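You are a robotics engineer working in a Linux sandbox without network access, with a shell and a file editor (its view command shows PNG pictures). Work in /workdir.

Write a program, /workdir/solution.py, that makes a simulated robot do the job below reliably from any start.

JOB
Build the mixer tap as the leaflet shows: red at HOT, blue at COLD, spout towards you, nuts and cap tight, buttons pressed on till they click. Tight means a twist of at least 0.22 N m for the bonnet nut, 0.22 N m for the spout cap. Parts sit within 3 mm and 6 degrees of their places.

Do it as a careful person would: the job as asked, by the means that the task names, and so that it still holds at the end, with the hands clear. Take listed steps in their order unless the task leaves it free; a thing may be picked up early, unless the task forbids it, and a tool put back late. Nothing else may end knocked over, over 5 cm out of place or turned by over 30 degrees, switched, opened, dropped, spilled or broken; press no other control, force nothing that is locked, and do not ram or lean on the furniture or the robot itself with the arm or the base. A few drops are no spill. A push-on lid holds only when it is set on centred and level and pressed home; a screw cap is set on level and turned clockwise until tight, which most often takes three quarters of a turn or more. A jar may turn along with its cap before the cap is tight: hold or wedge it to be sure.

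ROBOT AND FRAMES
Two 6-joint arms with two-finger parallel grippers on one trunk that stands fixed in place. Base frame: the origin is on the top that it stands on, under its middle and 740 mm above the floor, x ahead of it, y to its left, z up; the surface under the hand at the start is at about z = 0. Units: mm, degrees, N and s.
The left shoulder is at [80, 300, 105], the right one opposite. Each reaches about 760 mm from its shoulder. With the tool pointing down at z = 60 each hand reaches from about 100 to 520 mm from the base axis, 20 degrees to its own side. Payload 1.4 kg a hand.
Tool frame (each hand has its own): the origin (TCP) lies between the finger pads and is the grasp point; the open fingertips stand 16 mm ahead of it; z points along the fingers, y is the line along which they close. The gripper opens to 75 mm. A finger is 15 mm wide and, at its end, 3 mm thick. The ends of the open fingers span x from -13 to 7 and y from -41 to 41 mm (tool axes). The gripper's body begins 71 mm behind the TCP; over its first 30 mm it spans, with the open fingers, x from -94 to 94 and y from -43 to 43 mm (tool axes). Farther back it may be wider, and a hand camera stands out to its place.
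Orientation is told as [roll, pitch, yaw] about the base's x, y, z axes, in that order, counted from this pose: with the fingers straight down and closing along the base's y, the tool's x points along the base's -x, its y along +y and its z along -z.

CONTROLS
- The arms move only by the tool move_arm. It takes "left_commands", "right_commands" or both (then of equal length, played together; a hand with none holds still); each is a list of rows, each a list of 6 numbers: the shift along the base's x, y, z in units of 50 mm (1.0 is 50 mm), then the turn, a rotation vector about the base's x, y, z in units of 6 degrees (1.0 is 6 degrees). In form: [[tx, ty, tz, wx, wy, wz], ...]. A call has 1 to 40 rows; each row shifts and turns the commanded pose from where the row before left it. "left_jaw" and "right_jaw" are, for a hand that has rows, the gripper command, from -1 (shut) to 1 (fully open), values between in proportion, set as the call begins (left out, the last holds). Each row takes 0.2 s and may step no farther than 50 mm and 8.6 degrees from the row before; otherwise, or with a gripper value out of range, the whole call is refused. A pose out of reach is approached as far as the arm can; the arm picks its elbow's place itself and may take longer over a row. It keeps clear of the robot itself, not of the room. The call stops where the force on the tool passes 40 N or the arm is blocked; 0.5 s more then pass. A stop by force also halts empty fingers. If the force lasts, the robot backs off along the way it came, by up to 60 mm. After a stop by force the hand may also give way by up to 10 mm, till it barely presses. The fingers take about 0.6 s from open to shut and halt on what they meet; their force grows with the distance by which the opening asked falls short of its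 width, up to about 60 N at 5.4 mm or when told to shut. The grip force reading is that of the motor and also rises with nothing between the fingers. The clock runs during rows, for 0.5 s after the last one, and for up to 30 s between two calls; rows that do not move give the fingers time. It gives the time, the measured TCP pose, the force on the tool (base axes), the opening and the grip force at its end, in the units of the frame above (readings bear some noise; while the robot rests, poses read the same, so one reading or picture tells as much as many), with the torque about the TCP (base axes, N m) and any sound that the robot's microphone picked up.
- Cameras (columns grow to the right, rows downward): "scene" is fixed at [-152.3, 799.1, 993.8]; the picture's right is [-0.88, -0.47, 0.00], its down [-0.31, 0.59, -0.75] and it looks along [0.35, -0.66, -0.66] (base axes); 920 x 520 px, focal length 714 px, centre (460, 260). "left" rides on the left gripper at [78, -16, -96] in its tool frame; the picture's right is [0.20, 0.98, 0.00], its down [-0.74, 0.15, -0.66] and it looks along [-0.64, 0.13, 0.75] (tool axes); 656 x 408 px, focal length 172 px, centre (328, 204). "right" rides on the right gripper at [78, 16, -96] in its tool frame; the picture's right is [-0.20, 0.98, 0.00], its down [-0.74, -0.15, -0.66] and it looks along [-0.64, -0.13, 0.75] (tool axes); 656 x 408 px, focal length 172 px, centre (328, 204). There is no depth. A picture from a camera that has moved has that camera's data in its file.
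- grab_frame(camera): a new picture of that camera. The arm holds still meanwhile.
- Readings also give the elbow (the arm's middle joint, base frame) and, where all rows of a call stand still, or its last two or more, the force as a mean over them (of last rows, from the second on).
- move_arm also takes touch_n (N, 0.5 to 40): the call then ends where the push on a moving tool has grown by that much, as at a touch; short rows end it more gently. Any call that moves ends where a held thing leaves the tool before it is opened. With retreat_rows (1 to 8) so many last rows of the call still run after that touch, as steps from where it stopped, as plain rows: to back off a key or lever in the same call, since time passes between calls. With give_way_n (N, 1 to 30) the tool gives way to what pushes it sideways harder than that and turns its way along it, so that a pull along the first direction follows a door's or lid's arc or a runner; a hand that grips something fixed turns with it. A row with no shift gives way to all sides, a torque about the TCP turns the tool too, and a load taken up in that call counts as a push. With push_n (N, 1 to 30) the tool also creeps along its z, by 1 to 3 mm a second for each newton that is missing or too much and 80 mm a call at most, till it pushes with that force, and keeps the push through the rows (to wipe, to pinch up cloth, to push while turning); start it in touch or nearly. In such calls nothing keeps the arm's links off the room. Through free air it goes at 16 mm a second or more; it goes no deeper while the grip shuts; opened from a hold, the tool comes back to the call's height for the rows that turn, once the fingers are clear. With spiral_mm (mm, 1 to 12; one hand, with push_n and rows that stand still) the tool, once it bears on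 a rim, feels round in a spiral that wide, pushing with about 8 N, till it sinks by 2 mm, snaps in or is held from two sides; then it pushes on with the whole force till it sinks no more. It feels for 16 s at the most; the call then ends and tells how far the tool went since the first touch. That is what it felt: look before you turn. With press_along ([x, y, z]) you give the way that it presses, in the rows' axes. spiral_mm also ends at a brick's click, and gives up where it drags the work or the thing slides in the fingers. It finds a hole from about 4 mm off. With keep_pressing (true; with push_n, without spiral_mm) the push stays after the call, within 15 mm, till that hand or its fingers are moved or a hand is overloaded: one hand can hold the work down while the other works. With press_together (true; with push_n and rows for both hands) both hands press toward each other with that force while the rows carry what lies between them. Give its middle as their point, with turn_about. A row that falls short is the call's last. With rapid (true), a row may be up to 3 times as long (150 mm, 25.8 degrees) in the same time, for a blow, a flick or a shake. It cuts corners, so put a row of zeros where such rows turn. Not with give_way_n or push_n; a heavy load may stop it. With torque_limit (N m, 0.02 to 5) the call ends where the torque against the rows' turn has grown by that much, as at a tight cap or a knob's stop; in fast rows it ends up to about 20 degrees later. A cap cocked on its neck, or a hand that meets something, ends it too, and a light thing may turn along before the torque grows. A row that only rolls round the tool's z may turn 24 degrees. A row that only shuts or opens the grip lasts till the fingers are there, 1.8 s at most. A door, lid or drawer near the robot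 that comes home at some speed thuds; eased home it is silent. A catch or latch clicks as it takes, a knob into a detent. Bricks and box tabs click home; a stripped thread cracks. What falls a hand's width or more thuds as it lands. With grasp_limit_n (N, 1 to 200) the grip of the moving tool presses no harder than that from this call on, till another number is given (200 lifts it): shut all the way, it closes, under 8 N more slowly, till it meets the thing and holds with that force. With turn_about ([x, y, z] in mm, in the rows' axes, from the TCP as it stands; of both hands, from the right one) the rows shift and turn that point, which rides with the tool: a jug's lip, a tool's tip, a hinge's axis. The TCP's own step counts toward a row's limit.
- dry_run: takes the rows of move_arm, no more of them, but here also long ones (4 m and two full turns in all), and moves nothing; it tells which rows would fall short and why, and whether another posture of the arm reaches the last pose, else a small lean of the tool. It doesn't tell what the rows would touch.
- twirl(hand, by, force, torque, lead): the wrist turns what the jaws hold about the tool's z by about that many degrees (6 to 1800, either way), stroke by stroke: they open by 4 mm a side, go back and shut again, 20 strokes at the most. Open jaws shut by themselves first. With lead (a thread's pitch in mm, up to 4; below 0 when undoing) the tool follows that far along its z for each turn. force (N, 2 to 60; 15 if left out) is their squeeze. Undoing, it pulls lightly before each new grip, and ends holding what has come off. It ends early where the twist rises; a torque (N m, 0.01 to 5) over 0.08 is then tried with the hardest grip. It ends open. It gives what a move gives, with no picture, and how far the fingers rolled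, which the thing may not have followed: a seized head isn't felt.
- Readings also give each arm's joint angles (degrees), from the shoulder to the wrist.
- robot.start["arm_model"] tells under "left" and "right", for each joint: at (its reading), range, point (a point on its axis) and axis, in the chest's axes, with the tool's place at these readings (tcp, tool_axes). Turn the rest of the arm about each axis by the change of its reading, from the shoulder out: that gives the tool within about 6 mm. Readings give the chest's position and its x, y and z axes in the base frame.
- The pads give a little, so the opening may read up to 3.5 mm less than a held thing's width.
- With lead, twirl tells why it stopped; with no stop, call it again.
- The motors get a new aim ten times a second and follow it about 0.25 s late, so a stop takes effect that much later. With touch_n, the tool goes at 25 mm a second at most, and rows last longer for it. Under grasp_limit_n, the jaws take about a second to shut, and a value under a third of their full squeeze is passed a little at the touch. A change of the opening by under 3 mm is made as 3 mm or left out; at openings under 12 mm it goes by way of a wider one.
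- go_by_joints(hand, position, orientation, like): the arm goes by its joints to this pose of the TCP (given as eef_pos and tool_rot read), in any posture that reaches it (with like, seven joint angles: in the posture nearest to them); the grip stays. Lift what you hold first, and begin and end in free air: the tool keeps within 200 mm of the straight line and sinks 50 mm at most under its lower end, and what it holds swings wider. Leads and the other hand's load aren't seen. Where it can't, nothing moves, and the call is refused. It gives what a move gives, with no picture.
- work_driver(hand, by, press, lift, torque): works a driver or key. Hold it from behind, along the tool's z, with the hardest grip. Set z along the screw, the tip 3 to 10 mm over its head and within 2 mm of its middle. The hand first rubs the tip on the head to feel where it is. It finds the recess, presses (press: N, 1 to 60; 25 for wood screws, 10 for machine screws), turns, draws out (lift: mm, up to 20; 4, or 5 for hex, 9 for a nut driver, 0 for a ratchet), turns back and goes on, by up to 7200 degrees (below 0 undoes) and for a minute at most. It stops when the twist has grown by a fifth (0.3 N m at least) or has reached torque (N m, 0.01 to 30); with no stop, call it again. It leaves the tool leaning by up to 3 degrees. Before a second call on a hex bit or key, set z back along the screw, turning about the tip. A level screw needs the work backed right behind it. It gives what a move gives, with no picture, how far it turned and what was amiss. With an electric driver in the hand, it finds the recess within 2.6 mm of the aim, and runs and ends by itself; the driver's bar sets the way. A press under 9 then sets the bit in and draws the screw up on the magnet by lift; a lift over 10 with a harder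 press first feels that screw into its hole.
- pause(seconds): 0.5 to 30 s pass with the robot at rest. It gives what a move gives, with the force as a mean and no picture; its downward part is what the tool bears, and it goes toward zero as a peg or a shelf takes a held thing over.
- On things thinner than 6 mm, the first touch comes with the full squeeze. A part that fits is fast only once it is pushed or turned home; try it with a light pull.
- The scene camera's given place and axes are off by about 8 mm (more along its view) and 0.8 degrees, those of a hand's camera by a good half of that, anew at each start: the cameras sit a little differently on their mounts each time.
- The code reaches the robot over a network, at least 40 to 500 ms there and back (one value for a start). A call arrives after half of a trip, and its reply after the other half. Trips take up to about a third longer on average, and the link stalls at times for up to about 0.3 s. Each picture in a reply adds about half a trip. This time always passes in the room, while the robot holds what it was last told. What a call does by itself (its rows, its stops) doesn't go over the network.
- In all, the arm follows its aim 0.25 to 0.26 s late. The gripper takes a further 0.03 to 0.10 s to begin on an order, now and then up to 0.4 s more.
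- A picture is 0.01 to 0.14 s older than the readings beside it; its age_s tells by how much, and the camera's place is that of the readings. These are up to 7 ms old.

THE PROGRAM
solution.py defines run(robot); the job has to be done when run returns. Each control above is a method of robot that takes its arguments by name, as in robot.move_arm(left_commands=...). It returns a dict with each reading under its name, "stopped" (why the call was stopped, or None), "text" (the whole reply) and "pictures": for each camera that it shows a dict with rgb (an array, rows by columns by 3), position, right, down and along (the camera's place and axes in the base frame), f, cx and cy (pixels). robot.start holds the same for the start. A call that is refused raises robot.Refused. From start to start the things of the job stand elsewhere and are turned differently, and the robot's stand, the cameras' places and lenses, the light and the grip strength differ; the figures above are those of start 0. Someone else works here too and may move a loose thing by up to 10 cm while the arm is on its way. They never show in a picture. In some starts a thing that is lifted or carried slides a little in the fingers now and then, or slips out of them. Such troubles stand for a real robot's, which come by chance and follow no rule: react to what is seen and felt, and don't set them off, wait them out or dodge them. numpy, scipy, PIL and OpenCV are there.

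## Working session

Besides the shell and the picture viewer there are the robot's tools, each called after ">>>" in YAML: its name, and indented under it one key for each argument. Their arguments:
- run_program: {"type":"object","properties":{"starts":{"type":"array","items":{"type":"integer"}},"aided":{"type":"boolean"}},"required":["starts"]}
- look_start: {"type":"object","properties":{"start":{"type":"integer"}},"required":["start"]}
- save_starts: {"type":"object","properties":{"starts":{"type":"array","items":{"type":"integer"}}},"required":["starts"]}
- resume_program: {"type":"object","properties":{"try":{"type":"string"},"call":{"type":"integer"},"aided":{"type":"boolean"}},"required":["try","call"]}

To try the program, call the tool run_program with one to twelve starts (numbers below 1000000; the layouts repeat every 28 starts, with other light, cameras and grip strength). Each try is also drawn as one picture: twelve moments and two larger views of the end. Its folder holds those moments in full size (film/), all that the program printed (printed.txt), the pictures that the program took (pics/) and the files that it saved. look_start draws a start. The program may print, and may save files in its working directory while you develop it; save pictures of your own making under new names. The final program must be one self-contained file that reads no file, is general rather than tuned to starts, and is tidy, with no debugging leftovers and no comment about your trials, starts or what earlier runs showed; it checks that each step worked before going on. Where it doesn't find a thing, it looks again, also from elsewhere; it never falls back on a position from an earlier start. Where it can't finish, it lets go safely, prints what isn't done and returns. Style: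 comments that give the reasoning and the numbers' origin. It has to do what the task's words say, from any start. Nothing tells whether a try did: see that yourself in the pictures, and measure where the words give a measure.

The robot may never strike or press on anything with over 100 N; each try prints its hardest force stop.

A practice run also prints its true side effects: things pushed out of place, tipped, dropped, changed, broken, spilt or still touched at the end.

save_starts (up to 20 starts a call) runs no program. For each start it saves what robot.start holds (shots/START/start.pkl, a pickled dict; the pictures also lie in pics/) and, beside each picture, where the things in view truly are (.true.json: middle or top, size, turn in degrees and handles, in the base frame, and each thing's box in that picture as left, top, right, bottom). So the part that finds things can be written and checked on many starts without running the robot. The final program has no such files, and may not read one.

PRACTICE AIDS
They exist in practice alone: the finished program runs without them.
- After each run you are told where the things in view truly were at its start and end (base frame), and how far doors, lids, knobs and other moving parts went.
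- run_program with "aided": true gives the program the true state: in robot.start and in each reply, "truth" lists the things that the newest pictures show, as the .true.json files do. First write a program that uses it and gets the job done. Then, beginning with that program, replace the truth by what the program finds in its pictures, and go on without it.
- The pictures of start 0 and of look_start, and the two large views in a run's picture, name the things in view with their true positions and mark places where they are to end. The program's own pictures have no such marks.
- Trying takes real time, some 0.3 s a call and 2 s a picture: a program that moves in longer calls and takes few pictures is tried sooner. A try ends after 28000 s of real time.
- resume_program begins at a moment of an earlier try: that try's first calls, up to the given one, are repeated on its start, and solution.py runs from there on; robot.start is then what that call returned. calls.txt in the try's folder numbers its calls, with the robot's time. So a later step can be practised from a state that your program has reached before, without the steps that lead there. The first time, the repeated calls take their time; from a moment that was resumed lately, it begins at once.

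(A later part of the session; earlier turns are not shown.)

```bash
cd /workdir && cat src/35_find.py src/40_room.py hook.py lg.sh cr.py smoke.py
```

```text
# ---------------------------------------------------------------------------- finding

# The part of the table that the arms reach, as a grid of cells.
CELL, CORNER = 2.0, np.array([40.0, -580.0])
XS, YS = np.arange(CORNER[0], 720, CELL), np.arange(CORNER[1], 440, CELL)
GRID = np.stack(np.meshgrid(XS, YS, indexing="ij"), -1)

# Middle and half width of each colour, as logarithms of brightness, red/green and blue/green,
# all counted from those of the table's wood: that takes out the light and the camera's cast.
COLOURS = {
    "wood": ((-0.2, 0, 0), (0.8, 0.08, 0.15)),
    "teak": ((-0.7, 0.12, 0.07), (0.3, 0.09, 0.15)),
    "dark": ((-0.8, -0.16, 0.3), (0.55, 0.12, 0.17)),
    "pale": ((0.3, -0.16, 0.28), (0.65, 0.1, 0.14)),
    "white": ((0.6, -0.16, 0.28), (0.4, 0.1, 0.14)),
    "brass": ((-0.3, 0.1, -0.95), (0.9, 0.25, 0.65)),
    "red": ((-0.6, 0.9, 0.1), (0.8, 0.55, 0.45)),
    "blue": ((-0.5, -0.55, 0.9), (0.8, 0.5, 0.45)),
}


def at_height(xy, z):
    return np.concatenate([xy, np.full(xy.shape[:-1] + (1,), z)], -1)


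class Search:
    """Looks for things in several pictures at once: first by colour, then by their edges."""

    def __init__(self, scene, views):
        self.scene, self.views, self.layers, self.maps = scene, views, {}, {}
        for view in views:
            if view.tint is None:
                view.tint = self.tint(view)

    @staticmethod
    def tint(view):
        """A picture's colours, counted from the commonest warm colour on the table."""
        logs = np.log(cv2.GaussianBlur(view.rgb.astype(np.float32), (0, 0), 0.7) + 4)
        tint = cv2.transform(logs, np.array([[1 / 3] * 3, [1, -1, 0], [0, -1, 1]]))
        spots = at_height(GRID[40:230:5, 60:-90:5].reshape(-1, 2), 0)
        uv = view.project(spots[view.inside(spots)])[None]
        seen = sample(tint, uv)[0][sample(view.clear, uv)[0] > 0.5] if uv.size else np.zeros((0, 3))
        seen = seen[seen[:, 2] < -0.28]
        if len(seen) < 30:
            return np.full_like(tint, 9)
        some = seen[::len(seen) // 200 + 1]
        crowd = np.exp(-(((some[:, None] - some) / (0.25, 0.04, 0.07)) ** 2).sum(2)).sum(1)
        alike = (np.abs(seen - some[crowd.argmax()]) < (0.4, 0.08, 0.15)).all(1)
        return tint - np.median(seen[alike], 0)

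    def looks(self, colour, z):
        """For each picture: how much each cell at height z has the colour, and how well it is seen."""
        points = at_height(GRID, z).astype(np.float32)
        middle, width = np.array(COLOURS[colour], np.float32)
        for view in self.views:
            if (view, colour) not in self.maps:
                distance = (((view.tint - middle) / width) ** 2).sum(2)
                self.maps[view, colour] = np.dstack([1 / (1 + distance ** 3), view.clear])
            local = (points - view.eye.astype(np.float32)) @ view.axes.astype(np.float32)
            depth = np.maximum(local[..., 2:], 1)
            found = sample(self.maps[view, colour], local[..., :2] / depth * view.focal + view.centre)
            yield found[..., 0], found[..., 1] * (250 ** 2 / (local * local).sum(2)) ** 1.5

    def layer(self, colour, z):
        """The same as a mean over the pictures, the nearer ones counting for more."""
        key = colour, round(z / 2) * 2
        if key not in self.layers:
            looks = list(self.looks(*key))
            self.layers[key] = sum(a * b for a, b in looks) / (sum(b for _, b in looks) + 0.02)
        return self.layers[key]

    def by_colour(self, shape, z, attitudes, area, count=8):
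        """The likeliest poses of a shape with its origin at height z: (score, p, R)."""
        best, which = np.zeros(GRID.shape[:2], np.float32), np.zeros(GRID.shape[:2], int)
        for number, R in enumerate(attitudes):
            score = np.zeros_like(best)
            for colour, point, weight in shape.skin:
                x, y, up = R @ point
                move = np.array([[1, 0, -round(y / CELL)], [0, 1, -round(x / CELL)]], np.float32)
                score += weight * cv2.warpAffine(self.layer(colour, z + up), move, best.shape[::-1],
                                                 flags=cv2.INTER_NEAREST)
            which[score > best] = number
            best = np.maximum(best, score)
        best = cv2.GaussianBlur(best, (0, 0), 0.7) * area
        peaks = np.argwhere((best == cv2.dilate(best, np.ones((11, 11)))) & (best > 0.08))
        peaks = sorted(map(tuple, peaks), key=lambda cell: -best[cell])[:count]
        return [(best[cell], np.r_[GRID[cell], z], attitudes[which[cell]]) for cell in peaks]

    def by_edges(self, shape, p, R, turns):
        """The pose near by at which the shape's edges are met best: (score, p, R)."""
        others = [t for t in self.scene.known() if t.hand is None] + [Thing("guess", shape, p, R)]
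        sights = []
        for view in sorted(self.views, key=lambda view: np.linalg.norm(view.eye - p))[:7]:
            marks = shape.edges((view.eye - p) @ R)
            points = marks[:, :3] @ R.T + p
            shown = ~self.scene.hidden(points, view, others)
            shown &= sample(view.clear, view.project(points)[None])[0] > 0.9
            if shown.sum() > 0.25 * len(marks):
                normals = view.normals(points[shown], marks[shown, 3:6] @ R.T)[1]
                weight = shown.mean() * (250 / np.linalg.norm(view.eye - p)) ** 2
                sights.append((view, points[shown] - p, normals, weight))
        best = (0.0, p, 0.0)
        for step, count in ((1.5, 4), (0.5, 2)) if sights else ():
            steps = np.arange(-count, count + 1) * step
            places = best[1] + at_height(np.stack(np.meshgrid(steps, steps), -1).reshape(-1, 2), 0)
            for angle in best[2] + (steps / 2 if turns else np.zeros(1)):
                score = sum(weight * view.agreement(view.project(
                    places[:, None] + offsets @ turn(angle * UP).T), normals).mean(1)
                    for view, offsets, normals, weight in sights)
                score = score / (sum(sight[3] for sight in sights) + 0.1)
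                if score.max() > best[0]:
                    best = (score.max(), places[score.argmax()], angle)
        return best[0], best[1], turn(best[2] * UP) @ R

    def candidates(self, shape, z, attitudes, area):
        """Poses that both colour and edges speak for, the best first: (colour, edges, p, R)."""
        found = [(colour, *self.by_edges(shape, p, R, len(attitudes) > 1))
                 for colour, p, R in self.by_colour(shape, z, attitudes, area)]
        return sorted(found, key=lambda guess: -guess[0] ** 0.5 * guess[1])


# ---------------------------------------------------------------------------- obstacles

def outline(points):
    """The cells' polygon under some points, as OpenCV draws it with four fraction bits."""
    return cv2.convexHull(((points[:, :2] - CORNER) / CELL * 16)[:, ::-1].round().astype(np.int32))


def disc(radius):
    cells = np.arange(-int(radius / CELL), int(radius / CELL) + 1) * CELL
    return (np.hypot(*np.meshgrid(cells, cells)) <= radius + 0.5).astype(np.uint8)


def relief(things, ground=None, apart_from=None):
    """The height of the things' tops over each cell, but for solids near an upright axis."""
    heights = np.zeros(GRID.shape[:2], np.float32) if ground is None else ground.copy()
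    lumps = [solid.corners @ thing.R.T + thing.p for thing in things for solid in thing.shape.solids]
    drawn = np.zeros_like(heights)
    for corners in sorted(lumps, key=lambda corners: corners[:, 2].max()):
        if apart_from is None or np.linalg.norm(corners[:, :2] - apart_from[:2], axis=1).max() > 33:
            cv2.fillConvexPoly(drawn, outline(corners), float(corners[:, 2].max()), shift=4)
    return np.maximum(heights, drawn)


def furniture(search, things):
    """Heights of all that is not a part: wherever no picture shows the table's wood."""
    looks = list(search.looks("wood", 0))
    seen = sum(weight > 0.03 for _, weight in looks)
    wood = np.max([share * (weight > 0.03) for share, weight in looks], 0) > 0.4
    wood = cv2.morphologyEx(wood.astype(np.uint8), cv2.MORPH_CLOSE, disc(3)) > 0
    parts = cv2.dilate(relief(things), disc(14)) > 0
    other = cv2.morphologyEx((~wood & ~parts & (seen > 0)).astype(np.uint8), cv2.MORPH_OPEN, disc(5))
    heights = 40 * other.astype(np.float32)  # the pads and plates that lie about are lower
    # Walls stand 10 mm beyond the table's right and back edges.
    right = YS[np.argmax(wood[(XS > 130) & (XS < 480)].mean(0) > 0.4)]
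    back = XS[::-1][np.argmax(wood[::-1, (YS > 130) & (YS < 330)].mean(1) > 0.4)]
    heights[(GRID[..., 0] > back) | (GRID[..., 1] < right)] = 0
    heights[(GRID[..., 0] > back + 10) | (GRID[..., 1] < right - 10)] = 900
    # The leaflet covers the table from its foot to the back, and leans back by 0.64 mm a mm.
    covered = ~wood[(XS > back - 90) & (XS < back - 30)]
    span = cv2.morphologyEx((covered.mean(0) > 0.8).astype(np.uint8), cv2.MORPH_OPEN, np.ones((80, 1)))
    span = (span.ravel() > 0) & (YS > right) & (YS < 250)
    if span.any():
        foot = XS[::-1][np.argmax(wood[::-1, span].mean(1) > 0.5)]
        slope = np.clip(8 + (XS - foot) / 0.64, 0, 270) * (XS > foot)
        heights[:, span] = np.maximum(heights[:, span] * (XS <= foot)[:, None], slope[:, None])
    for y in (300, -300):  # the arms' own bases
        heights[np.linalg.norm(GRID - (60, y), axis=2) < 42] = 130
    return relief([Thing("prop", PROPS[t.name], t.p, t.R) for t in things if t.name in PROPS], heights)


class Obstacles:
    """A height map, grown by several margins, that clouds of points are tried against."""
    MARGINS = (0, 2, 5, 9, 15)

    def __init__(self, heights):
        self.heights = heights
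        grown = [cv2.dilate(heights, disc(margin)) for margin in self.MARGINS]
        self.grown = np.array([np.where(h > 0, h + margin * 0.7, -50) for h, margin in zip(grown, self.MARGINS)])

    def lifts(self, points):
        """For each margin: how far the points would have to rise to keep it."""
        cells = np.clip(((points[:, :2] - CORNER) / CELL).round().astype(int), 0, (len(XS) - 1, len(YS) - 1))
        return (self.grown[:, cells[:, 0], cells[:, 1]] - points[:, 2]).max(1)

    def clearance(self, points):
        """The widest margin that the points keep, or -1 if they touch something."""
        return max([-1] + [m for m, lift in zip(self.MARGINS, self.lifts(points)) if lift <= 0])


# ---- development hook (not part of the final program)
import pickle, time as _time, sys as _sys, traceback as _tb, os as _os, json as _json
F_LOG = open("log.txt", "w", buffering=1)
np.set_printoptions(suppress=True, precision=1, linewidth=200, legacy="1.25")
def log(*a): _print(*a, file=F_LOG)
_print = print
def print(*a): log("!!", *a); _print(*a)
DEV = dict(job=None, n=0, calls=0, part=None, t0=_time.time(), start=None)
_os.makedirs("ov", exist_ok=True)
def _who():
    f = _sys._getframe(2); names = []
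    while f and len(names) < 2:
        if f.f_code.co_name not in ("send", "follow", "call", "_w", "go", "<lambda>", "watch", "_f"): names.append(f.f_code.co_name)
        f = f.f_back
    return "/".join(names[::-1])
def _rel(p):
    j = DEV["job"]
    return (p - j.body.p) @ j.body.R if j and j.body.p is not None else p
def _tilt(R): return np.array([R[0, 2], R[1, 2]]) / RAD
_call, _look, _plan, _init, _do, _run, _cand, _survey = Arm.call, Arm.look, Job.plan, Job.__init__, Job.do, run, Search.candidates, Job.survey
def call(self, control, **k):
    DEV["calls"] += 1
    r = _call(self, control, **k)
    extra = [l.split("; the commanded")[0].replace("the force on the tool changed by as much as was asked", "TOUCH") for l in r["text"].split("\n") if not l.startswith(("left_", "right_", "t:", "chest", "right joints", "left joints"))]
    o = {a: (round(b, 2) if isinstance(b, float) else b) for a, b in k.items() if "commands" not in a}
    log(f"  {r['t']:.0f} #{DEV['calls']} {self.name[0]} {_who()} {len(k.get(self.name + '_commands', []))}", o or "", "tcp", _rel(self.p), "F", self.force, f"w {self.opening} g {self.finger_force}", *(["foot", _rel(self.load.pose()[0])] if self.load else []), *[e[:330] for e in extra])
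    return r
def look(self):
    DEV["calls"] += 1
    v = _look(self); DEV["n"] += 1; t = self.load or DEV["part"]
    weak = {x.name: round(x.support, 2) for x, m in v.sight.items() if x.support < .4 and len(m) > 20 and np.linalg.norm(x.pose()[0] - v.eye) < 300}
    log(f"  LOOK {DEV['n']} {_who()}", *([t.name, "sup", t.support and round(t.support, 2), "at", _rel(t.pose()[0]), "tilt", _tilt(t.pose()[1]), "hd", round(heading(t.pose()[1]), 1), f"sw {t.swell * t.shape.size:.2f}"] + (["inhand", t.p, round(np.arctan2(t.R[0, 2], -t.R[2, 2]) / RAD, 1)] if t.hand else []) if t is not None and t.p is not None else []), weak or "")
    pickle.dump(dict(rgb=v.rgb, eye=v.eye, axes=v.axes, focal=v.focal, centre=v.centre, q=v.q, tool=(self.p, self.R), opening=v.opening, hand=self.name,
                     things=[(x.name, *x.pose(), x.hand is not None, v.sight.get(x), x.support, x.swell) for x in self.scene.known()]), open(f"ov/{DEV['n']}.pkl", "wb"))
    return v
def plan(self, arm, part, *a, **k):
    r = _plan(self, arm, part, *a, **k); log("  PLAN", arm.name, part.name, part.p, r and np.array(r[:4], float)); return r
def cand(self, shape, z, *a):
    r = _cand(self, shape, z, *a)
    log("  CAND", [k for k, s in SHAPES.items() if s is shape], z, len(self.views), [(round(float(c[0]), 2), round(float(c[1]), 2), c[2][:2].round().tolist()) for c in r[:3]]); return r
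def init(self, robot):
    _init(self, robot); DEV["job"] = self; DEV["start"] = robot.start
_TK = ("p", "R", "swell", "loose", "firm", "last_place"); _AK = ("errors", "last_seen", "order", "in_step", "bias", "reply", "q", "read")
def _save(j, k):
    pickle.dump(dict(start=DEV["start"], cov=j.scene.cov, ground=j.ground, k=k, calls=DEV["calls"], things=[{a: getattr(t, a) for a in _TK} for t in j.scene.things],
                     arms=[{a: getattr(h, a) for a in _AK} for h in (j.right, j.left)]), open(f"state{k}.pkl", "wb"))
def _restore(robot, path):
    s = pickle.load(open(path, "rb"))
    class R: start = s["start"]
    j = Job(R); j.scene.cov, j.ground = s["cov"], s["ground"]; DEV["calls"] = s["calls"]
    for t, d in zip(j.scene.things, s["things"]): t.__dict__.update(d)
    for h, d in zip((j.right, j.left), s["arms"]): h.__dict__.update(d); h.robot = robot; h.note(h.reply)
    return j, s["k"]
def do(self, part, post, home):
    k = self.parts.index(part); _save(self, k)
    DEV["part"] = part; log(f"== {part.name} {post} step {k} call {DEV['calls']} real {_time.time() - DEV['t0']:.0f}s"); return _do(self, part, post, home)
Arm.call, Arm.look, Job.plan, Job.__init__, Job.do, Search.candidates = call, look, plan, init, do, cand
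def run(robot):
    try:
        if "arm_model" in robot.start and robot.start.get("t", 0) < 1: _run(robot)
        else:
            c = _json.load(open("/workdir/resume.json")); j, k = _restore(robot, f"/workdir/runs/{c['run']}/state{c['k']}.pkl")
            for i in range(k, c.get("to", len(LEAFLET))): j.do(j.parts[i], *LEAFLET[i][1:])
            j.park(j.right)
    except Exception: log(_tb.format_exc())
    j = DEV["job"]
    if j.ground is not None: cv2.imwrite("ground.png", np.clip(relief(j.standing(), j.ground) * 2, 0, 255).astype(np.uint8)[::-1, ::-1])
    log("END", f"real {_time.time() - DEV['t0']:.0f}s", [(t.name, _rel(t.pose()[0])) for t in j.parts if t.p is not None])
#!/bin/bash
# lg.sh run_dir step [width] : one step of the log
awk -v a="step $2 " 'f&&index($0,"== ")==1{exit} index($0,"== ")==1&&index($0,a){f=1} f' runs/$1/log.txt | sed -e "s/ (right hand)//; s/'//g; s/  */ /g; s/\[ /[/g; s/ \]/]/g" | cut -c1-${3:-190}
# cr.py run name size half n1 n2 ... : crops round a thing from ov pickles
from util import *
import sys,pickle
def crop(run,n,name,size,half,dots=False,which=None):
    d=pickle.load(open(f'/workdir/runs/{run}/ov/{n}.pkl','rb'))
    def pr(P):
        l=(P-d['eye'])@d['axes']; return l[...,:2]/l[...,2:]*d['focal']+d['centre']
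    if isinstance(name,str):
        c=[t for t in d['things'] if t[0]==name]; t=min(c,key=lambda t:np.linalg.norm(t[1]-d['tool'][0])); P=t[1]+t[2][:,2]*8
    else: P=name
    c=pr(P); k=size/(2*half*d['focal']/np.linalg.norm(P-d['eye']))
    M=np.array([[-k,0,size/2+k*c[0]],[0,-k,size/2+k*c[1]]]); im=cv2.warpAffine(d['rgb'],M,(size,size),flags=cv2.INTER_CUBIC); im=(255*(im/255)**.7).astype(np.uint8)
    if dots:
        for t in d['things']:
            if t[4] is not None:
                for q in pr(t[4][:,:3]@t[2].T+t[1])@M[:,:2].T+M[:,2]: cv2.circle(im,tuple(np.round(q*8).astype(int)),9,(0,255,0),-1,cv2.LINE_AA,3)
    cv2.putText(im,str(n),(2,12),0,.45,(255,255,0)); return im
if __name__=='__main__':
    run,size=sys.argv[1],int(sys.argv[2]); ims=[]
    for a in sys.argv[3:]:
        name,half,ns=a.split(':')[:3]
        ims+=[crop(run,n,name,size,float(half),a.endswith(':d')) for n in ns.split(',')]
    grid(ims,1600//size,'/workdir/v/a.png')
# runs solution.py against an ideal arm whose cameras draw the program's own belief; catches coding slips only
import sys,os,pickle,runpy,numpy as np,cv2,copy
from scipy.spatial.transform import Rotation as Ro
run,k=sys.argv[1],int(sys.argv[2]) if len(sys.argv)>2 else -1
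os.makedirs('/tmp/smoke',exist_ok=True); os.chdir('/tmp/smoke')
G=runpy.run_path('/workdir/solution.py'); G=G['Arm'].send.__globals__
class Fake:
    class Refused(Exception): pass
    def __init__(s,start,reply):
        s.start=start; s.r={a:copy.deepcopy(b) for a,b in reply.items() if a not in('pictures','arm_model')}; s.n=0; s.job=None
        s.ch={h:G['Chain'](start['arm_model'][h],np.array(start['chest position'])) for h in('left','right')}
    def pose(s,h): return np.array(s.r[h+'_eef_pos']),Ro.from_euler('xyz',s.r[h+'_tool_rot'],degrees=True).as_matrix()
    def move_arm(s,**a):
        s.r['text']='sound: click' if 'push_n' in a else ''; s.r['stopped']=None
        for h in('left','right'):
            if h+'_commands' not in a: continue
            assert 1<=len(a[h+'_commands'])<=40
            p,R=s.pose(h); q=np.array(s.r[h+'_joint angles'])
            for row in a[h+'_commands']:
                row=np.array(row,float); assert np.linalg.norm(row[:3])<=1 and np.linalg.norm(row[3:])*6<=8.6
                p=p+row[:3]*50; R=G['turn'](row[3:]*6)@R; q[G['JOINTS']]=s.ch[h].inverse(p,R@G['TOOL_DOWN'],q[G['JOINTS']])[0]; s.r['t']+=.2
            s.r[h+'_eef_pos']=list(p); s.r[h+'_tool_rot']=list(Ro.from_matrix(R).as_euler('xyz',degrees=True)); s.r[h+'_joint angles']=list(q)
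            if h+'_jaw' in a:
                w=(a[h+'_jaw']+1)*37.5; s.r[h+'_finger_force']=0
                if w==0 and a.get('grasp_limit_n',0)>20: w=G['KINDS'][G['DEV']['part'].name].width-1.5; s.r[h+'_finger_force']=38
                s.r[h+'_gripper_width']=w
        return copy.deepcopy(s.r)
    def twirl(s,**a): return dict(s.r,text='the twist at the wrist rose to the torque asked for')
    def pause(s,**a): return s.r
    def grab_frame(s,camera):
        s.n+=1
        if k<0 and s.n<=15: rgb=pickle.load(open(f'/workdir/runs/{run}/ov/{s.n}.pkl','rb'))['rgb']
        arm=getattr(G['DEV']['job'],camera); p,R=arm.read; A=R@arm.lens[1]
        if k>=0 or s.n>15:
            rgb=np.full((408,656,3),(160,120,80),np.uint8); G['Scene'].support=lambda *a:.8
        return dict(pictures={camera:dict(rgb=rgb,position=list(p+R@arm.lens[0]),right=A[:,0],down=A[:,1],along=A[:,2],f=172.,cx=328.,cy=204.)})
if k<0:
    st=pickle.load(open(f"/workdir/shots/{int(run.split('start')[1])%28}/start.pkl",'rb')); G['run'](Fake(st,st))
else:
    S=pickle.load(open(f'/workdir/runs/{run}/state{k}.pkl','rb')); f=Fake(S['start'],S['arms'][0]['reply'])
    for a,b in S['arms'][1]['reply'].items():
        if a.startswith('left_'): f.r[a]=b
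    j,k=G['_restore'](f,f'/workdir/runs/{run}/state{k}.pkl')
    for i in range(k,int(sys.argv[3]) if len(sys.argv)>3 else 19): j.do(j.parts[i],*G['LEAFLET'][i][1:])
os.system("grep -E '^(==|!!|Trace|END|  File|[A-Za-z]*Error|  PLAN)' log.txt | cut -c1-170")
```

```bash
cd /workdir && for s in 1 3 12 17; do echo "#### $s"; grep -E '^(==|!!|END|Trace)' runs/011_start$s/log.txt | cut -c1-150; done
```

```text
#### 1
== base plate 0.0 step 0 call 32 real 59s
== deck cover 0.0 step 1 call 69 real 128s
!! Trouble: the cold cartridge is not where it was.
!! Trouble: the cold cartridge is not where it was.
== valve seat 100.0 step 2 call 125 real 228s
== valve seat -100.0 step 3 call 145 real 257s
== hot cartridge 100.0 step 4 call 164 real 286s
== cold cartridge -100.0 step 5 call 200 real 372s
!! Trouble: the cold cartridge sticks on its post.
== bonnet nut 100.0 step 6 call 251 real 455s
== bonnet nut -100.0 step 7 call 296 real 658s
== bell cover 100.0 step 8 call 368 real 1016s
== bell cover -100.0 step 9 call 397 real 1090s
== tap knob 100.0 step 10 call 429 real 1165s
== tap knob -100.0 step 11 call 453 real 1248s
!! Trouble: the tap knob is not where it was.
== hot button 100.0 step 12 call 500 real 1374s
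== cold button -100.0 step 13 call 555 real 1558s
== diverter 0.0 step 14 call 585 real 1642s
== bearing ring 0.0 step 15 call 613 real 1697s
== spout 0.0 step 16 call 638 real 1745s
== bearing ring 0.0 step 17 call 660 real 1785s
!! Trouble: neither hand can take the bearing ring.
!! Trouble: neither hand can take the bearing ring.
!! Trouble: neither hand can take the bearing ring.
!! Trouble: neither hand can take the bearing ring.
!! Trouble: neither hand can take the bearing ring.
Traceback (most recent call last):
END real 1785s [('base plate', array([-0.1,  0.3, 30. ])), ('deck cover', array([-0.7, -0.2, 34.9])), ('valve seat', array([  0., 100.,  38.])), ('val
#### 3
== base plate 0.0 step 0 call 32 real 57s
== deck cover 0.0 step 1 call 62 real 113s
== valve seat 100.0 step 2 call 96 real 169s
== valve seat -100.0 step 3 call 122 real 207s
== hot cartridge 100.0 step 4 call 140 real 237s
== cold cartridge -100.0 step 5 call 165 real 277s
!! Trouble: the tap knob is not where it was.
== bonnet nut 100.0 step 6 call 199 real 348s
== bonnet nut -100.0 step 7 call 248 real 519s
== bell cover 100.0 step 8 call 301 real 766s
== bell cover -100.0 step 9 call 326 real 828s
== tap knob 100.0 step 10 call 356 real 901s
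== tap knob -100.0 step 11 call 396 real 990s
== hot button 100.0 step 12 call 439 real 1118s
== cold button -100.0 step 13 call 473 real 1251s
== diverter 0.0 step 14 call 518 real 1361s
== bearing ring 0.0 step 15 call 554 real 1470s
!! Trouble: the spout cap is not where it was.
!! Trouble: the right hand was stopped on its way: out of reach.
!! Trouble: the right hand was stopped on its way: out of reach.
!! Trouble: the right hand was stopped on its way: out of reach.
!! Trouble: the right hand was stopped on its way: out of reach.
Traceback (most recent call last):
END real 1490s [('base plate', array([ 0.3,  0.2, 30.1])), ('deck cover', array([-0.4,  0.2, 34.4])), ('valve seat', array([  0., 100.,  38.])), ('val
#### 12
== base plate 0.0 step 0 call 32 real 56s
== deck cover 0.0 step 1 call 66 real 115s
== valve seat 100.0 step 2 call 101 real 168s
== valve seat -100.0 step 3 call 119 real 195s
== hot cartridge 100.0 step 4 call 146 real 231s
== cold cartridge -100.0 step 5 call 183 real 284s
!! Trouble: the cold cartridge sticks on its post.
== bonnet nut 100.0 step 6 call 233 real 364s
== bonnet nut -100.0 step 7 call 295 real 564s
== bell cover 100.0 step 8 call 350 real 827s
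== bell cover -100.0 step 9 call 385 real 899s
== tap knob 100.0 step 10 call 419 real 957s
== tap knob -100.0 step 11 call 444 real 1020s
== hot button 100.0 step 12 call 489 real 1146s
== cold button -100.0 step 13 call 520 real 1232s
== diverter 0.0 step 14 call 566 real 1350s
== bearing ring 0.0 step 15 call 630 real 1550s
!! Trouble: the spout cap is not where it was.
!! Trouble: a wall is in the right hand's way.
!! Trouble: a wall is in the right hand's way.
!! Trouble: a wall is in the right hand's way.
!! Trouble: a wall is in the right hand's way.
Traceback (most recent call last):
END real 1575s [('base plate', array([ 0.4, -0.1, 30.2])), ('deck cover', array([-0.1, -0.1, 35. ])), ('valve seat', array([  0., 100.,  38.])), ('val
#### 17
== base plate 0.0 step 0 call 32 real 54s
== deck cover 0.0 step 1 call 62 real 110s
== valve seat 100.0 step 2 call 89 real 154s
!! Trouble: the bearing ring is not where it was.
== valve seat -100.0 step 3 call 113 real 191s
== hot cartridge 100.0 step 4 call 131 real 216s
== cold cartridge -100.0 step 5 call 155 real 258s
== bonnet nut 100.0 step 6 call 201 real 380s
!! Trouble: the right hand was stopped on its way: stopped in row 8 (right hand): the held thing left the tool; the commanded pose is now the measured
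!! Trouble: the bonnet nut is not where it was.
== bonnet nut -100.0 step 7 call 266 real 587s
== bell cover 100.0 step 8 call 315 real 846s
== bell cover -100.0 step 9 call 344 real 903s
== tap knob 100.0 step 10 call 368 real 947s
== tap knob -100.0 step 11 call 394 real 1020s
== hot button 100.0 step 12 call 434 real 1127s
== cold button -100.0 step 13 call 468 real 1229s
!! Trouble: the right hand was stopped on its way: stopped in row 11 (right hand): the force on the tool passed its limit at 40 N (the readings are fr
== diverter 0.0 step 14 call 499 real 1311s
== bearing ring 0.0 step 15 call 522 real 1358s
== spout 0.0 step 16 call 549 real 1445s
== bearing ring 0.0 step 17 call 582 real 1561s
!! Trouble: neither hand can take the bearing ring.
!! Trouble: neither hand can take the bearing ring.
!! Trouble: neither hand can take the bearing ring.
!! Trouble: neither hand can take the bearing ring.
!! Trouble: neither hand can take the bearing ring.
Traceback (most recent call last):
END real 1562s [('base plate', array([ 0.6, -0.5, 29.9])), ('deck cover', array([-0.1,  0.1, 34.8])), ('valve seat', array([  0., 100.,  38.])), ('val
```

View /workdir/start0/pics/000_scene.png

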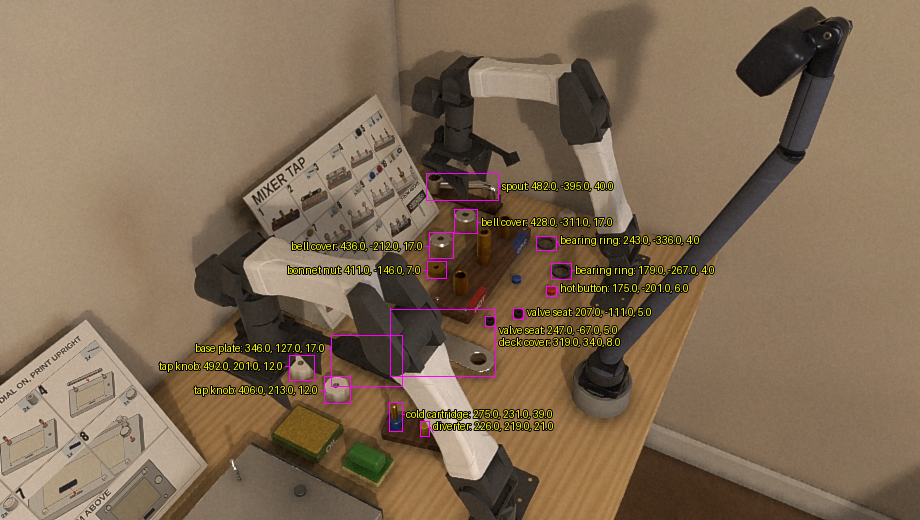

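```bash
cd /workdir && ./lg.sh 011_start17 13 260 | grep -v settle; echo; ./lg.sh 011_start17 6 240 | grep -v settle
```

```text
== cold button -100.0 step 13 call 468 real 1229s
 PLAN right cold button [208.2 -270.7 -0.] [9.8 0. 60. 0.]
 895 #469 r take/travel 14 {right_jaw: 0.12} tcp [-99.8 -52.4 59.5] F [-1.4 -1.1 0.3] w 42.1 g 0.1 stops so far: 1, the hardest at 40 N stopped in row 11: the force on the tool passed its limit at 40 N (the readings are from after the stop)
!! Trouble: the right hand was stopped on its way: stopped in row 11: the force on the tool passed its limit at 40 N (the readings are from after the stop); the commanded pose is now the measured one.
 PLAN right cold button [208.2 -270.7 -0.] [9.8 0. 60. 0.]
 898 #470 r take/travel 8 {right_jaw: 0.12} tcp [-115.4 -80.7 36.6] F [1.2 0.3 0.5] w 42.1 g 0.0 stops so far: 1, the hardest at 40 N
 LOOK 175 mount/take cold button sup 0.67 at [-113.5 -80.9 -0.] tilt [0. 0.] hd -0.0 sw 0.01 {bonnet nut: 0.29, bell cover: 0.14, spout cap: 0.33}
 899 #472 r mount/take 4 tcp [-114.3 -81.8 21.1] F [-0.1 0.8 0.2] w 42.1 g 0.0 stops so far: 1, the hardest at 40 N
 LOOK 176 mount/take cold button sup 0.79 at [-113.5 -80.9 -0.] tilt [0. 0.] hd -0.0 sw 0.01 {bonnet nut: 0.04, bell cover: 0.24, tap knob: 0.26, spout cap: 0.3}
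 904 #475 r mount/take 5 {grasp_limit_n: 40, right_jaw: -1.0} tcp [-113.7 -81. 17.8] F [-1.2 0. 0.1] w 19.1 g 31.7 stops so far: 1, the hardest at 40 N
 905 #476 r mount/take 4 tcp [-114.5 -80.9 32.4] F [0.1 0. -0.6] w 19.1 g 32.0 foot [-114.7 -81.3 14.2] stops so far: 1, the hardest at 40 N
 LOOK 177 mount/take cold button sup 0.68 at [-113.8 -80.8 14.3] tilt [0.3 0.4] hd -0.1 sw 0.01 inhand [-0.5 -0.3 18.] -0.5 {bonnet nut: 0.26, bell cover: 0.34, spout cap: 0.32}
 909 #478 r insert/travel 15 tcp [-1. -100.3 139.7] F [-2.2 -0.4 -1.1] w 19.1 g 32.4 foot [-0.4 -100.6 121.8] stops so far: 1, the hardest at 40 N
 LOOK 178 insert/align cold button sup 0.72 at [-0.5 -100.5 121.9] tilt [0.4 -0.1] hd -59.6 sw 0.01 inhand [-0.4 -0.3 18.] -1.0 
 LOOK 179 insert/align cold button sup 0.69 at [-0.2 -100.3 115.4] tilt [0.6 -0.] hd -60.0 sw 0.01 inhand [-0.4 -0.3 18.] -1.2 
 914 #483 r insert/touch 6 {touch_n: 8} tcp [-0.9 -99.8 126.6] F [1.2 -0.5 7.2] w 19.1 g 31.5 foot [-0.1 -100.1 108.6] stops so far: 1, the hardest at 40 N
 LOOK 180 mount/insert cold button sup 0.62 at [0.3 -100.3 109.2] tilt [-0.5 -0.1] hd -60.0 sw 0.01 inhand [-0.4 -0.3 17.9] -0.9 
 917 #485 r mount/let_go 4 {right_jaw: -0.2} tcp [-0.6 -99.9 127.6] F [-0.2 0.7 0.6] w 30.0 g 0.1 stops so far: 1, the hardest at 40 N
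 918 #486 r mount/withdraw 4 tcp [-0.7 -100.1 147.3] F [-0.7 0. -0.4] w 30.0 g 0.0 stops so far: 1, the hardest at 40 N
 922 #487 r mount/press 5 {grasp_limit_n: 15, right_jaw: -1.0} tcp [-0.9 -100. 147.4] F [-1.6 0.2 -0.3] w 0.0 g 0.1 stops so far: 1, the hardest at 40 N
 LOOK 181 mount/press cold button sup 0.8 at [0.8 -100.2 109.7] tilt [-0.2 -0.4] hd -60.0 sw 0.01 
 927 #492 r press/touch 6 {touch_n: 4} tcp [-1.8 -99.8 136.7] F [1.1 0.1 2.9] w 0.0 g 0.1 heard: snap stops so far: 1, the hardest at 40 N stopped in row 5: TOUCH
 930 #493 r mount/press 8 {push_n: 20} tcp [-1.9 -99.8 135.2] F [0.7 -0.7 21.9] w 0.0 g 0.0 stops so far: 1, the hardest at 40 N
 932 #494 r mount/press 6 tcp [-2. -99.7 141.4] F [-0.9 -0.6 -1.7] w 0.0 g 0.1 stops so far: 1, the hardest at 40 N
 933 #495 r press/touch 6 {touch_n: 4} tcp [-2.9 -100.2 136.7] F [-0.8 0.3 2.3] w 0.0 g 0.0 stops so far: 1, the hardest at 40 N stopped in row 4: TOUCH
 935 #496 r mount/press 8 {push_n: 30} tcp [-4.4 -99.9 130.4] F [2.1 0.4 30.5] w 0.0 g 0.1 stops so far: 1, the hardest at 40 N
 937 #497 r mount/press 6 tcp [-3.1 -100. 136.1] F [-1. 1. 5.7] w 0.0 g 0.1 stops so far: 1, the hardest at 40 N
 940 #498 r mount/press 4 {right_jaw: 0.33} tcp [-3.2 -100. 136.8] F [-0.3 -0.8 -0.4] w 50.3 g 0.0 stops so far: 1, the hardest at 40 N
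 LOOK 182 do/mount cold button sup 0.85 at [1.2 -100.2 108.6] tilt [-0. -0.5] hd -60.0 sw 0.01 

== bonnet nut 100.0 step 6 call 201 real 380s
 PLAN right bonnet nut [463.4 -156.4 0.] [13.2 0. 90. 45.]
 321 #202 r take/travel 20 {right_jaw: 0.47} tcp [138.5 34.5 36.5] F [0.1 -0.2 0.6] w 55.0 g 0.0
 LOOK 82 mount/take bonnet nut sup 0.83 at [141.1 34.6 0.1] tilt [0. 0.] hd 0.4 sw -0.23 
 323 #204 r mount/take 4 tcp [139.8 34.3 19.4] F [-0.2 -0.4 1.1] w 55.0 g 0.0
 LOOK 83 mount/take bonnet nut sup 0.8 at [141.1 34.6 0.1] tilt [0. 0.] hd 0.4 sw -0.22 {base plate: 0.07}
 329 #209 r mount/take 5 {grasp_limit_n: 40, right_jaw: -1.0} tcp [140.4 34.3 18.3] F [-2.2 -1.3 0.4] w 38.2 g 36.2
 331 #210 r mount/take 4 tcp [140.4 34.2 32.1] F [-0.6 -1.5 -1.4] w 38.2 g 36.5 foot [140.3 34.8 13.7]
 LOOK 84 mount/take bonnet nut sup 0.82 at [141. 34.1 13.9] tilt [0.4 0.5] hd 0.5 sw -0.22 inhand [-0.1 -0.3 17.8] 0.1 {base plate: 0.17, hot cartridge: 0.27}
 334 #212 r insert/travel 13 tcp [24.4 88.6 138.7] F [0.9 0.2 0.3] w 0.0 g 40.6 foot [24.5 88.4 120.9] stopped in row 8: the held thing left the tool
!! Trouble: the right hand was stopped on its way: stopped in row 8: the held thing left the tool; the commanded pose is now the measured one.
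 338 #213 r set_down/travel 13 tcp [-83.3 189.1 31.] F [-1.4 -0.9 0.3] w 0.0 g 41.3 foot [-83. 189. 13.2]
 LOOK 85 recover/set_down bonnet nut sup 0.06 at [-82.6 188.7 13.3] tilt [0. 0.2] hd -35.8 sw -0.22 inhand [-0.1 -0.3 17.8] 0.1 {hot cartridge: 0.28, bonnet nut: 0.06}
 340 #215 r set_down/touch 6 {touch_n: 6} tcp [-83.3 189.8 16.3] F [0.1 0.2 2.2] w 0.0 g 41.8 foot [-83. 189.7 -1.4] stopped in row 6: TOUCH
 342 #216 r set_down/let_go 4 {right_jaw: 0.31} tcp [-83.2 189.7 16.3] F [1.6 0.6 3.6] w 49.1 g 0.0
 344 #217 r set_down/withdraw 5 tcp [-83.4 188.5 37.8] F [0.2 0.7 -0.8] w 49.1 g 0.0
 LOOK 86 recover/set_down bonnet nut sup 0.03 at [-83. 189.7 0.] tilt [0. 0.] hd -35.8 sw -0.22 {hot cartridge: 0.32, bonnet nut: 0.03}
!! Trouble: the bonnet nut is not where it was.
 347 #219 r seek/travel 11 {right_jaw: 1.0} tcp [-82.9 190.4 145.8] F [-0.6 0.4 -2.2] w 74.9 g 0.2
 LOOK 87 do/seek {hot cartridge: 0.2}
 351 #221 r seek/travel 14 {right_jaw: 1.0} tcp [-82.6 190.7 146.1] F [-0.7 -1.5 -1.1] w 74.9 g 0.0
 LOOK 88 do/seek 
 CAND [bonnet nut] 0 2 [(0.74, 0.47, [405.0, -118.0]), (0.19, 0.23, [462.0, -110.0]), (0.23, 0.21, [297.0, 222.0])]
 PLAN right bonnet nut [405.5 -118.2 0.] [13.3 0. 30. 45.]
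 356 #223 r take/travel 19 {right_jaw: 0.63} tcp [82.9 73.4 38.3] F [-0.2 -0.7 -0.3] w 61.2 g 0.0
 LOOK 89 mount/take bonnet nut sup 0.83 at [82.9 72.7 0.1] tilt [0. 0.] hd -0.0 sw -0.21 {deck cover: 0.33, hot cartridge: 0.22}
 358 #225 r mount/take 4 tcp [83.3 72.5 21.8] F [-0.3 0.2 0.2] w 61.2 g 0.0
 LOOK 90 mount/take bonnet nut sup 0.86 at [82.8 72.8 0.2] tilt [0. 0.] hd -0.0 sw -0.20 
 362 #228 r mount/take 5 {grasp_limit_n: 40, right_jaw: -1.0} tcp [83.2 72.7 18.6] F [-1.6 0.1 0.9] w 37.8 g 35.7
 363 #229 r mount/take 4 tcp [82.7 72.4 31.3] F [-0.1 0.3 -0.4] w 37.8 g 36.1 foot [82.8 72.5 11.6]
 LOOK 91 mount/take bonnet nut sup 0.66 at [82.5 72.5 11.5] tilt [0.4 0.1] hd -0.0 sw -0.19 inhand [0.4 -0.2 18.8] -0.3 {deck cover: 0.39, hot cartridge: 0.12}
 367 #231 r insert/travel 12 tcp [0.1 102.3 139.5] F [2. 0.8 0.1] w 37.8 g 36.7 foot [-0.1 101.9 120.7]
 LOOK 92 insert/align bonnet nut sup 0.81 at [-0.7 101.4 121.2] tilt [0.3 0.2] hd 14.7 sw -0.19 inhand [0.6 -0.3 18.6] -0.3 
 LOOK 93 insert/align bonnet nut sup 0.77 at [-0.5 100.4 116.9] tilt [0.1 0.] hd 14.9 sw -0.19 inhand [0.6 -0.3 18.5] -0.3 
 LOOK 94 insert/align bonnet nut sup 0.79 at [-0.2 100.4 117.3] tilt [-0. 0.] hd 14.9 sw -0.18 inhand [0.7 -0.3 18.5] -0.3 
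 373 #238 r insert/touch 6 {touch_n: 10} tcp [0.3 101.1 127.6] F [-0.1 0. 0.5] w 37.8 g 36.0 foot [0. 100.5 109.2]
 LOOK 95 insert/align bonnet nut sup 0.77 at [-0.2 100.3 109.6] tilt [0.2 0.1] hd 14.9 sw -0.18 inhand [0.7 -0.3 18.4] -0.3 
 375 #240 r insert/touch 6 {touch_n: 8} tcp [0.7 100.7 114.4] F [1.8 0.7 0.6] w 37.8 g 36.1 foot [0.5 100.1 96.]
 LOOK 96 mount/insert bonnet nut sup 0.77 at [0.2 100. 95.5] tilt [0.2 0.2] hd 14.9 sw -0.18 inhand [0.7 -0.3 18.4] -0.3 {hot cartridge: 0.38}
 378 #242 r insert/touch 6 {touch_n: 10} tcp [0.6 99.9 97.5] F [1.3 2.5 0.4] w 37.8 g 36.2 foot [0.3 99.2 79.1]
 LOOK 97 insert/align bonnet nut sup 0.73 at [0.3 99.6 79.2] tilt [0.1 0.1] hd 14.8 sw -0.18 inhand [0.7 -0.3 18.3] -0.3 
 380 #244 r insert/touch 6 {touch_n: 8} tcp [-0.3 100.9 87.5] F [2.2 1.7 5.8] w 37.8 g 35.7 foot [-0.5 100.3 69.1]
 LOOK 98 mount/insert bonnet nut sup 0.73 at [0.1 99.8 69.9] tilt [-0. -0.2] hd 14.7 sw -0.18 inhand [0.8 -0.3 18.3] -0.4 
 383 #246 r mount/let_go 4 {right_jaw: 0.31} tcp [0.4 100.4 88.3] F [0.4 0.6 -0.6] w 49.1 g 0.2
 LOOK 99 mount/tighten bonnet nut sup 0.72 at [-0.1 99.6 70.4] tilt [0.5 -0.3] hd 14.7 sw -0.18 
 418 #251 r mount/tighten 0 {hand: right, by: 360, force: 25, torque: 0.35, lead: 2} tcp [0.3 102. 91.5] F [-1.4 -0.7 -0.8] w 58.9 g 0.0 fingers rolled: 360.0 strokes: 4
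 LOOK 100 mount/tighten bonnet nut sup 0.75 at [-0. 99.8 68.7] tilt [0.3 -0.1] hd -0.0 sw -0.18 
 451 #255 r mount/tighten 0 {hand: right, by: 360, force: 25, torque: 0.35, lead: 2} tcp [0.9 101.4 90.5] F [-1.4 -0.9 0.6] w 58.1 g 0.1 fingers rolled: 360.0 strokes: 4
 LOOK 101 mount/tighten bonnet nut sup 0.78 at [-0. 99.7 67.3] tilt [0.2 0.] hd -0.0 sw -0.18 
 486 #259 r mount/tighten 0 {hand: right, by: 360, force: 25, torque: 0.35, lead: 2} tcp [0.9 103.6 89.5] F [0.8 0.5 -0.3] w 57.3 g 0.1 fingers rolled: 360.0 strokes: 4
 LOOK 102 mount/tighten bonnet nut sup 0.73 at [-0.1 99.9 65.9] tilt [0.1 0.1] hd 0.0 sw -0.17 
 506 #264 r mount/tighten 0 {hand: right, by: 360, force: 25, torque: 0.35, lead: 2} tcp [0.5 99.2 85.] F [-1. -0.7 -0.3] w 57.7 g 0.1 fingers rolled: 34.0 strokes: 2 stopped: the twist at the wrist rose to the torque asked for
 508 #265 r mount/withdraw 4 tcp [-0.3 98. 102.3] F [0.5 0.7 -1.2] w 57.7 g 0.1
 LOOK 103 do/mount bonnet nut sup 0.78 at [-0.1 99.8 65.8] tilt [0.2 0.] hd -0.0 sw -0.17 
```

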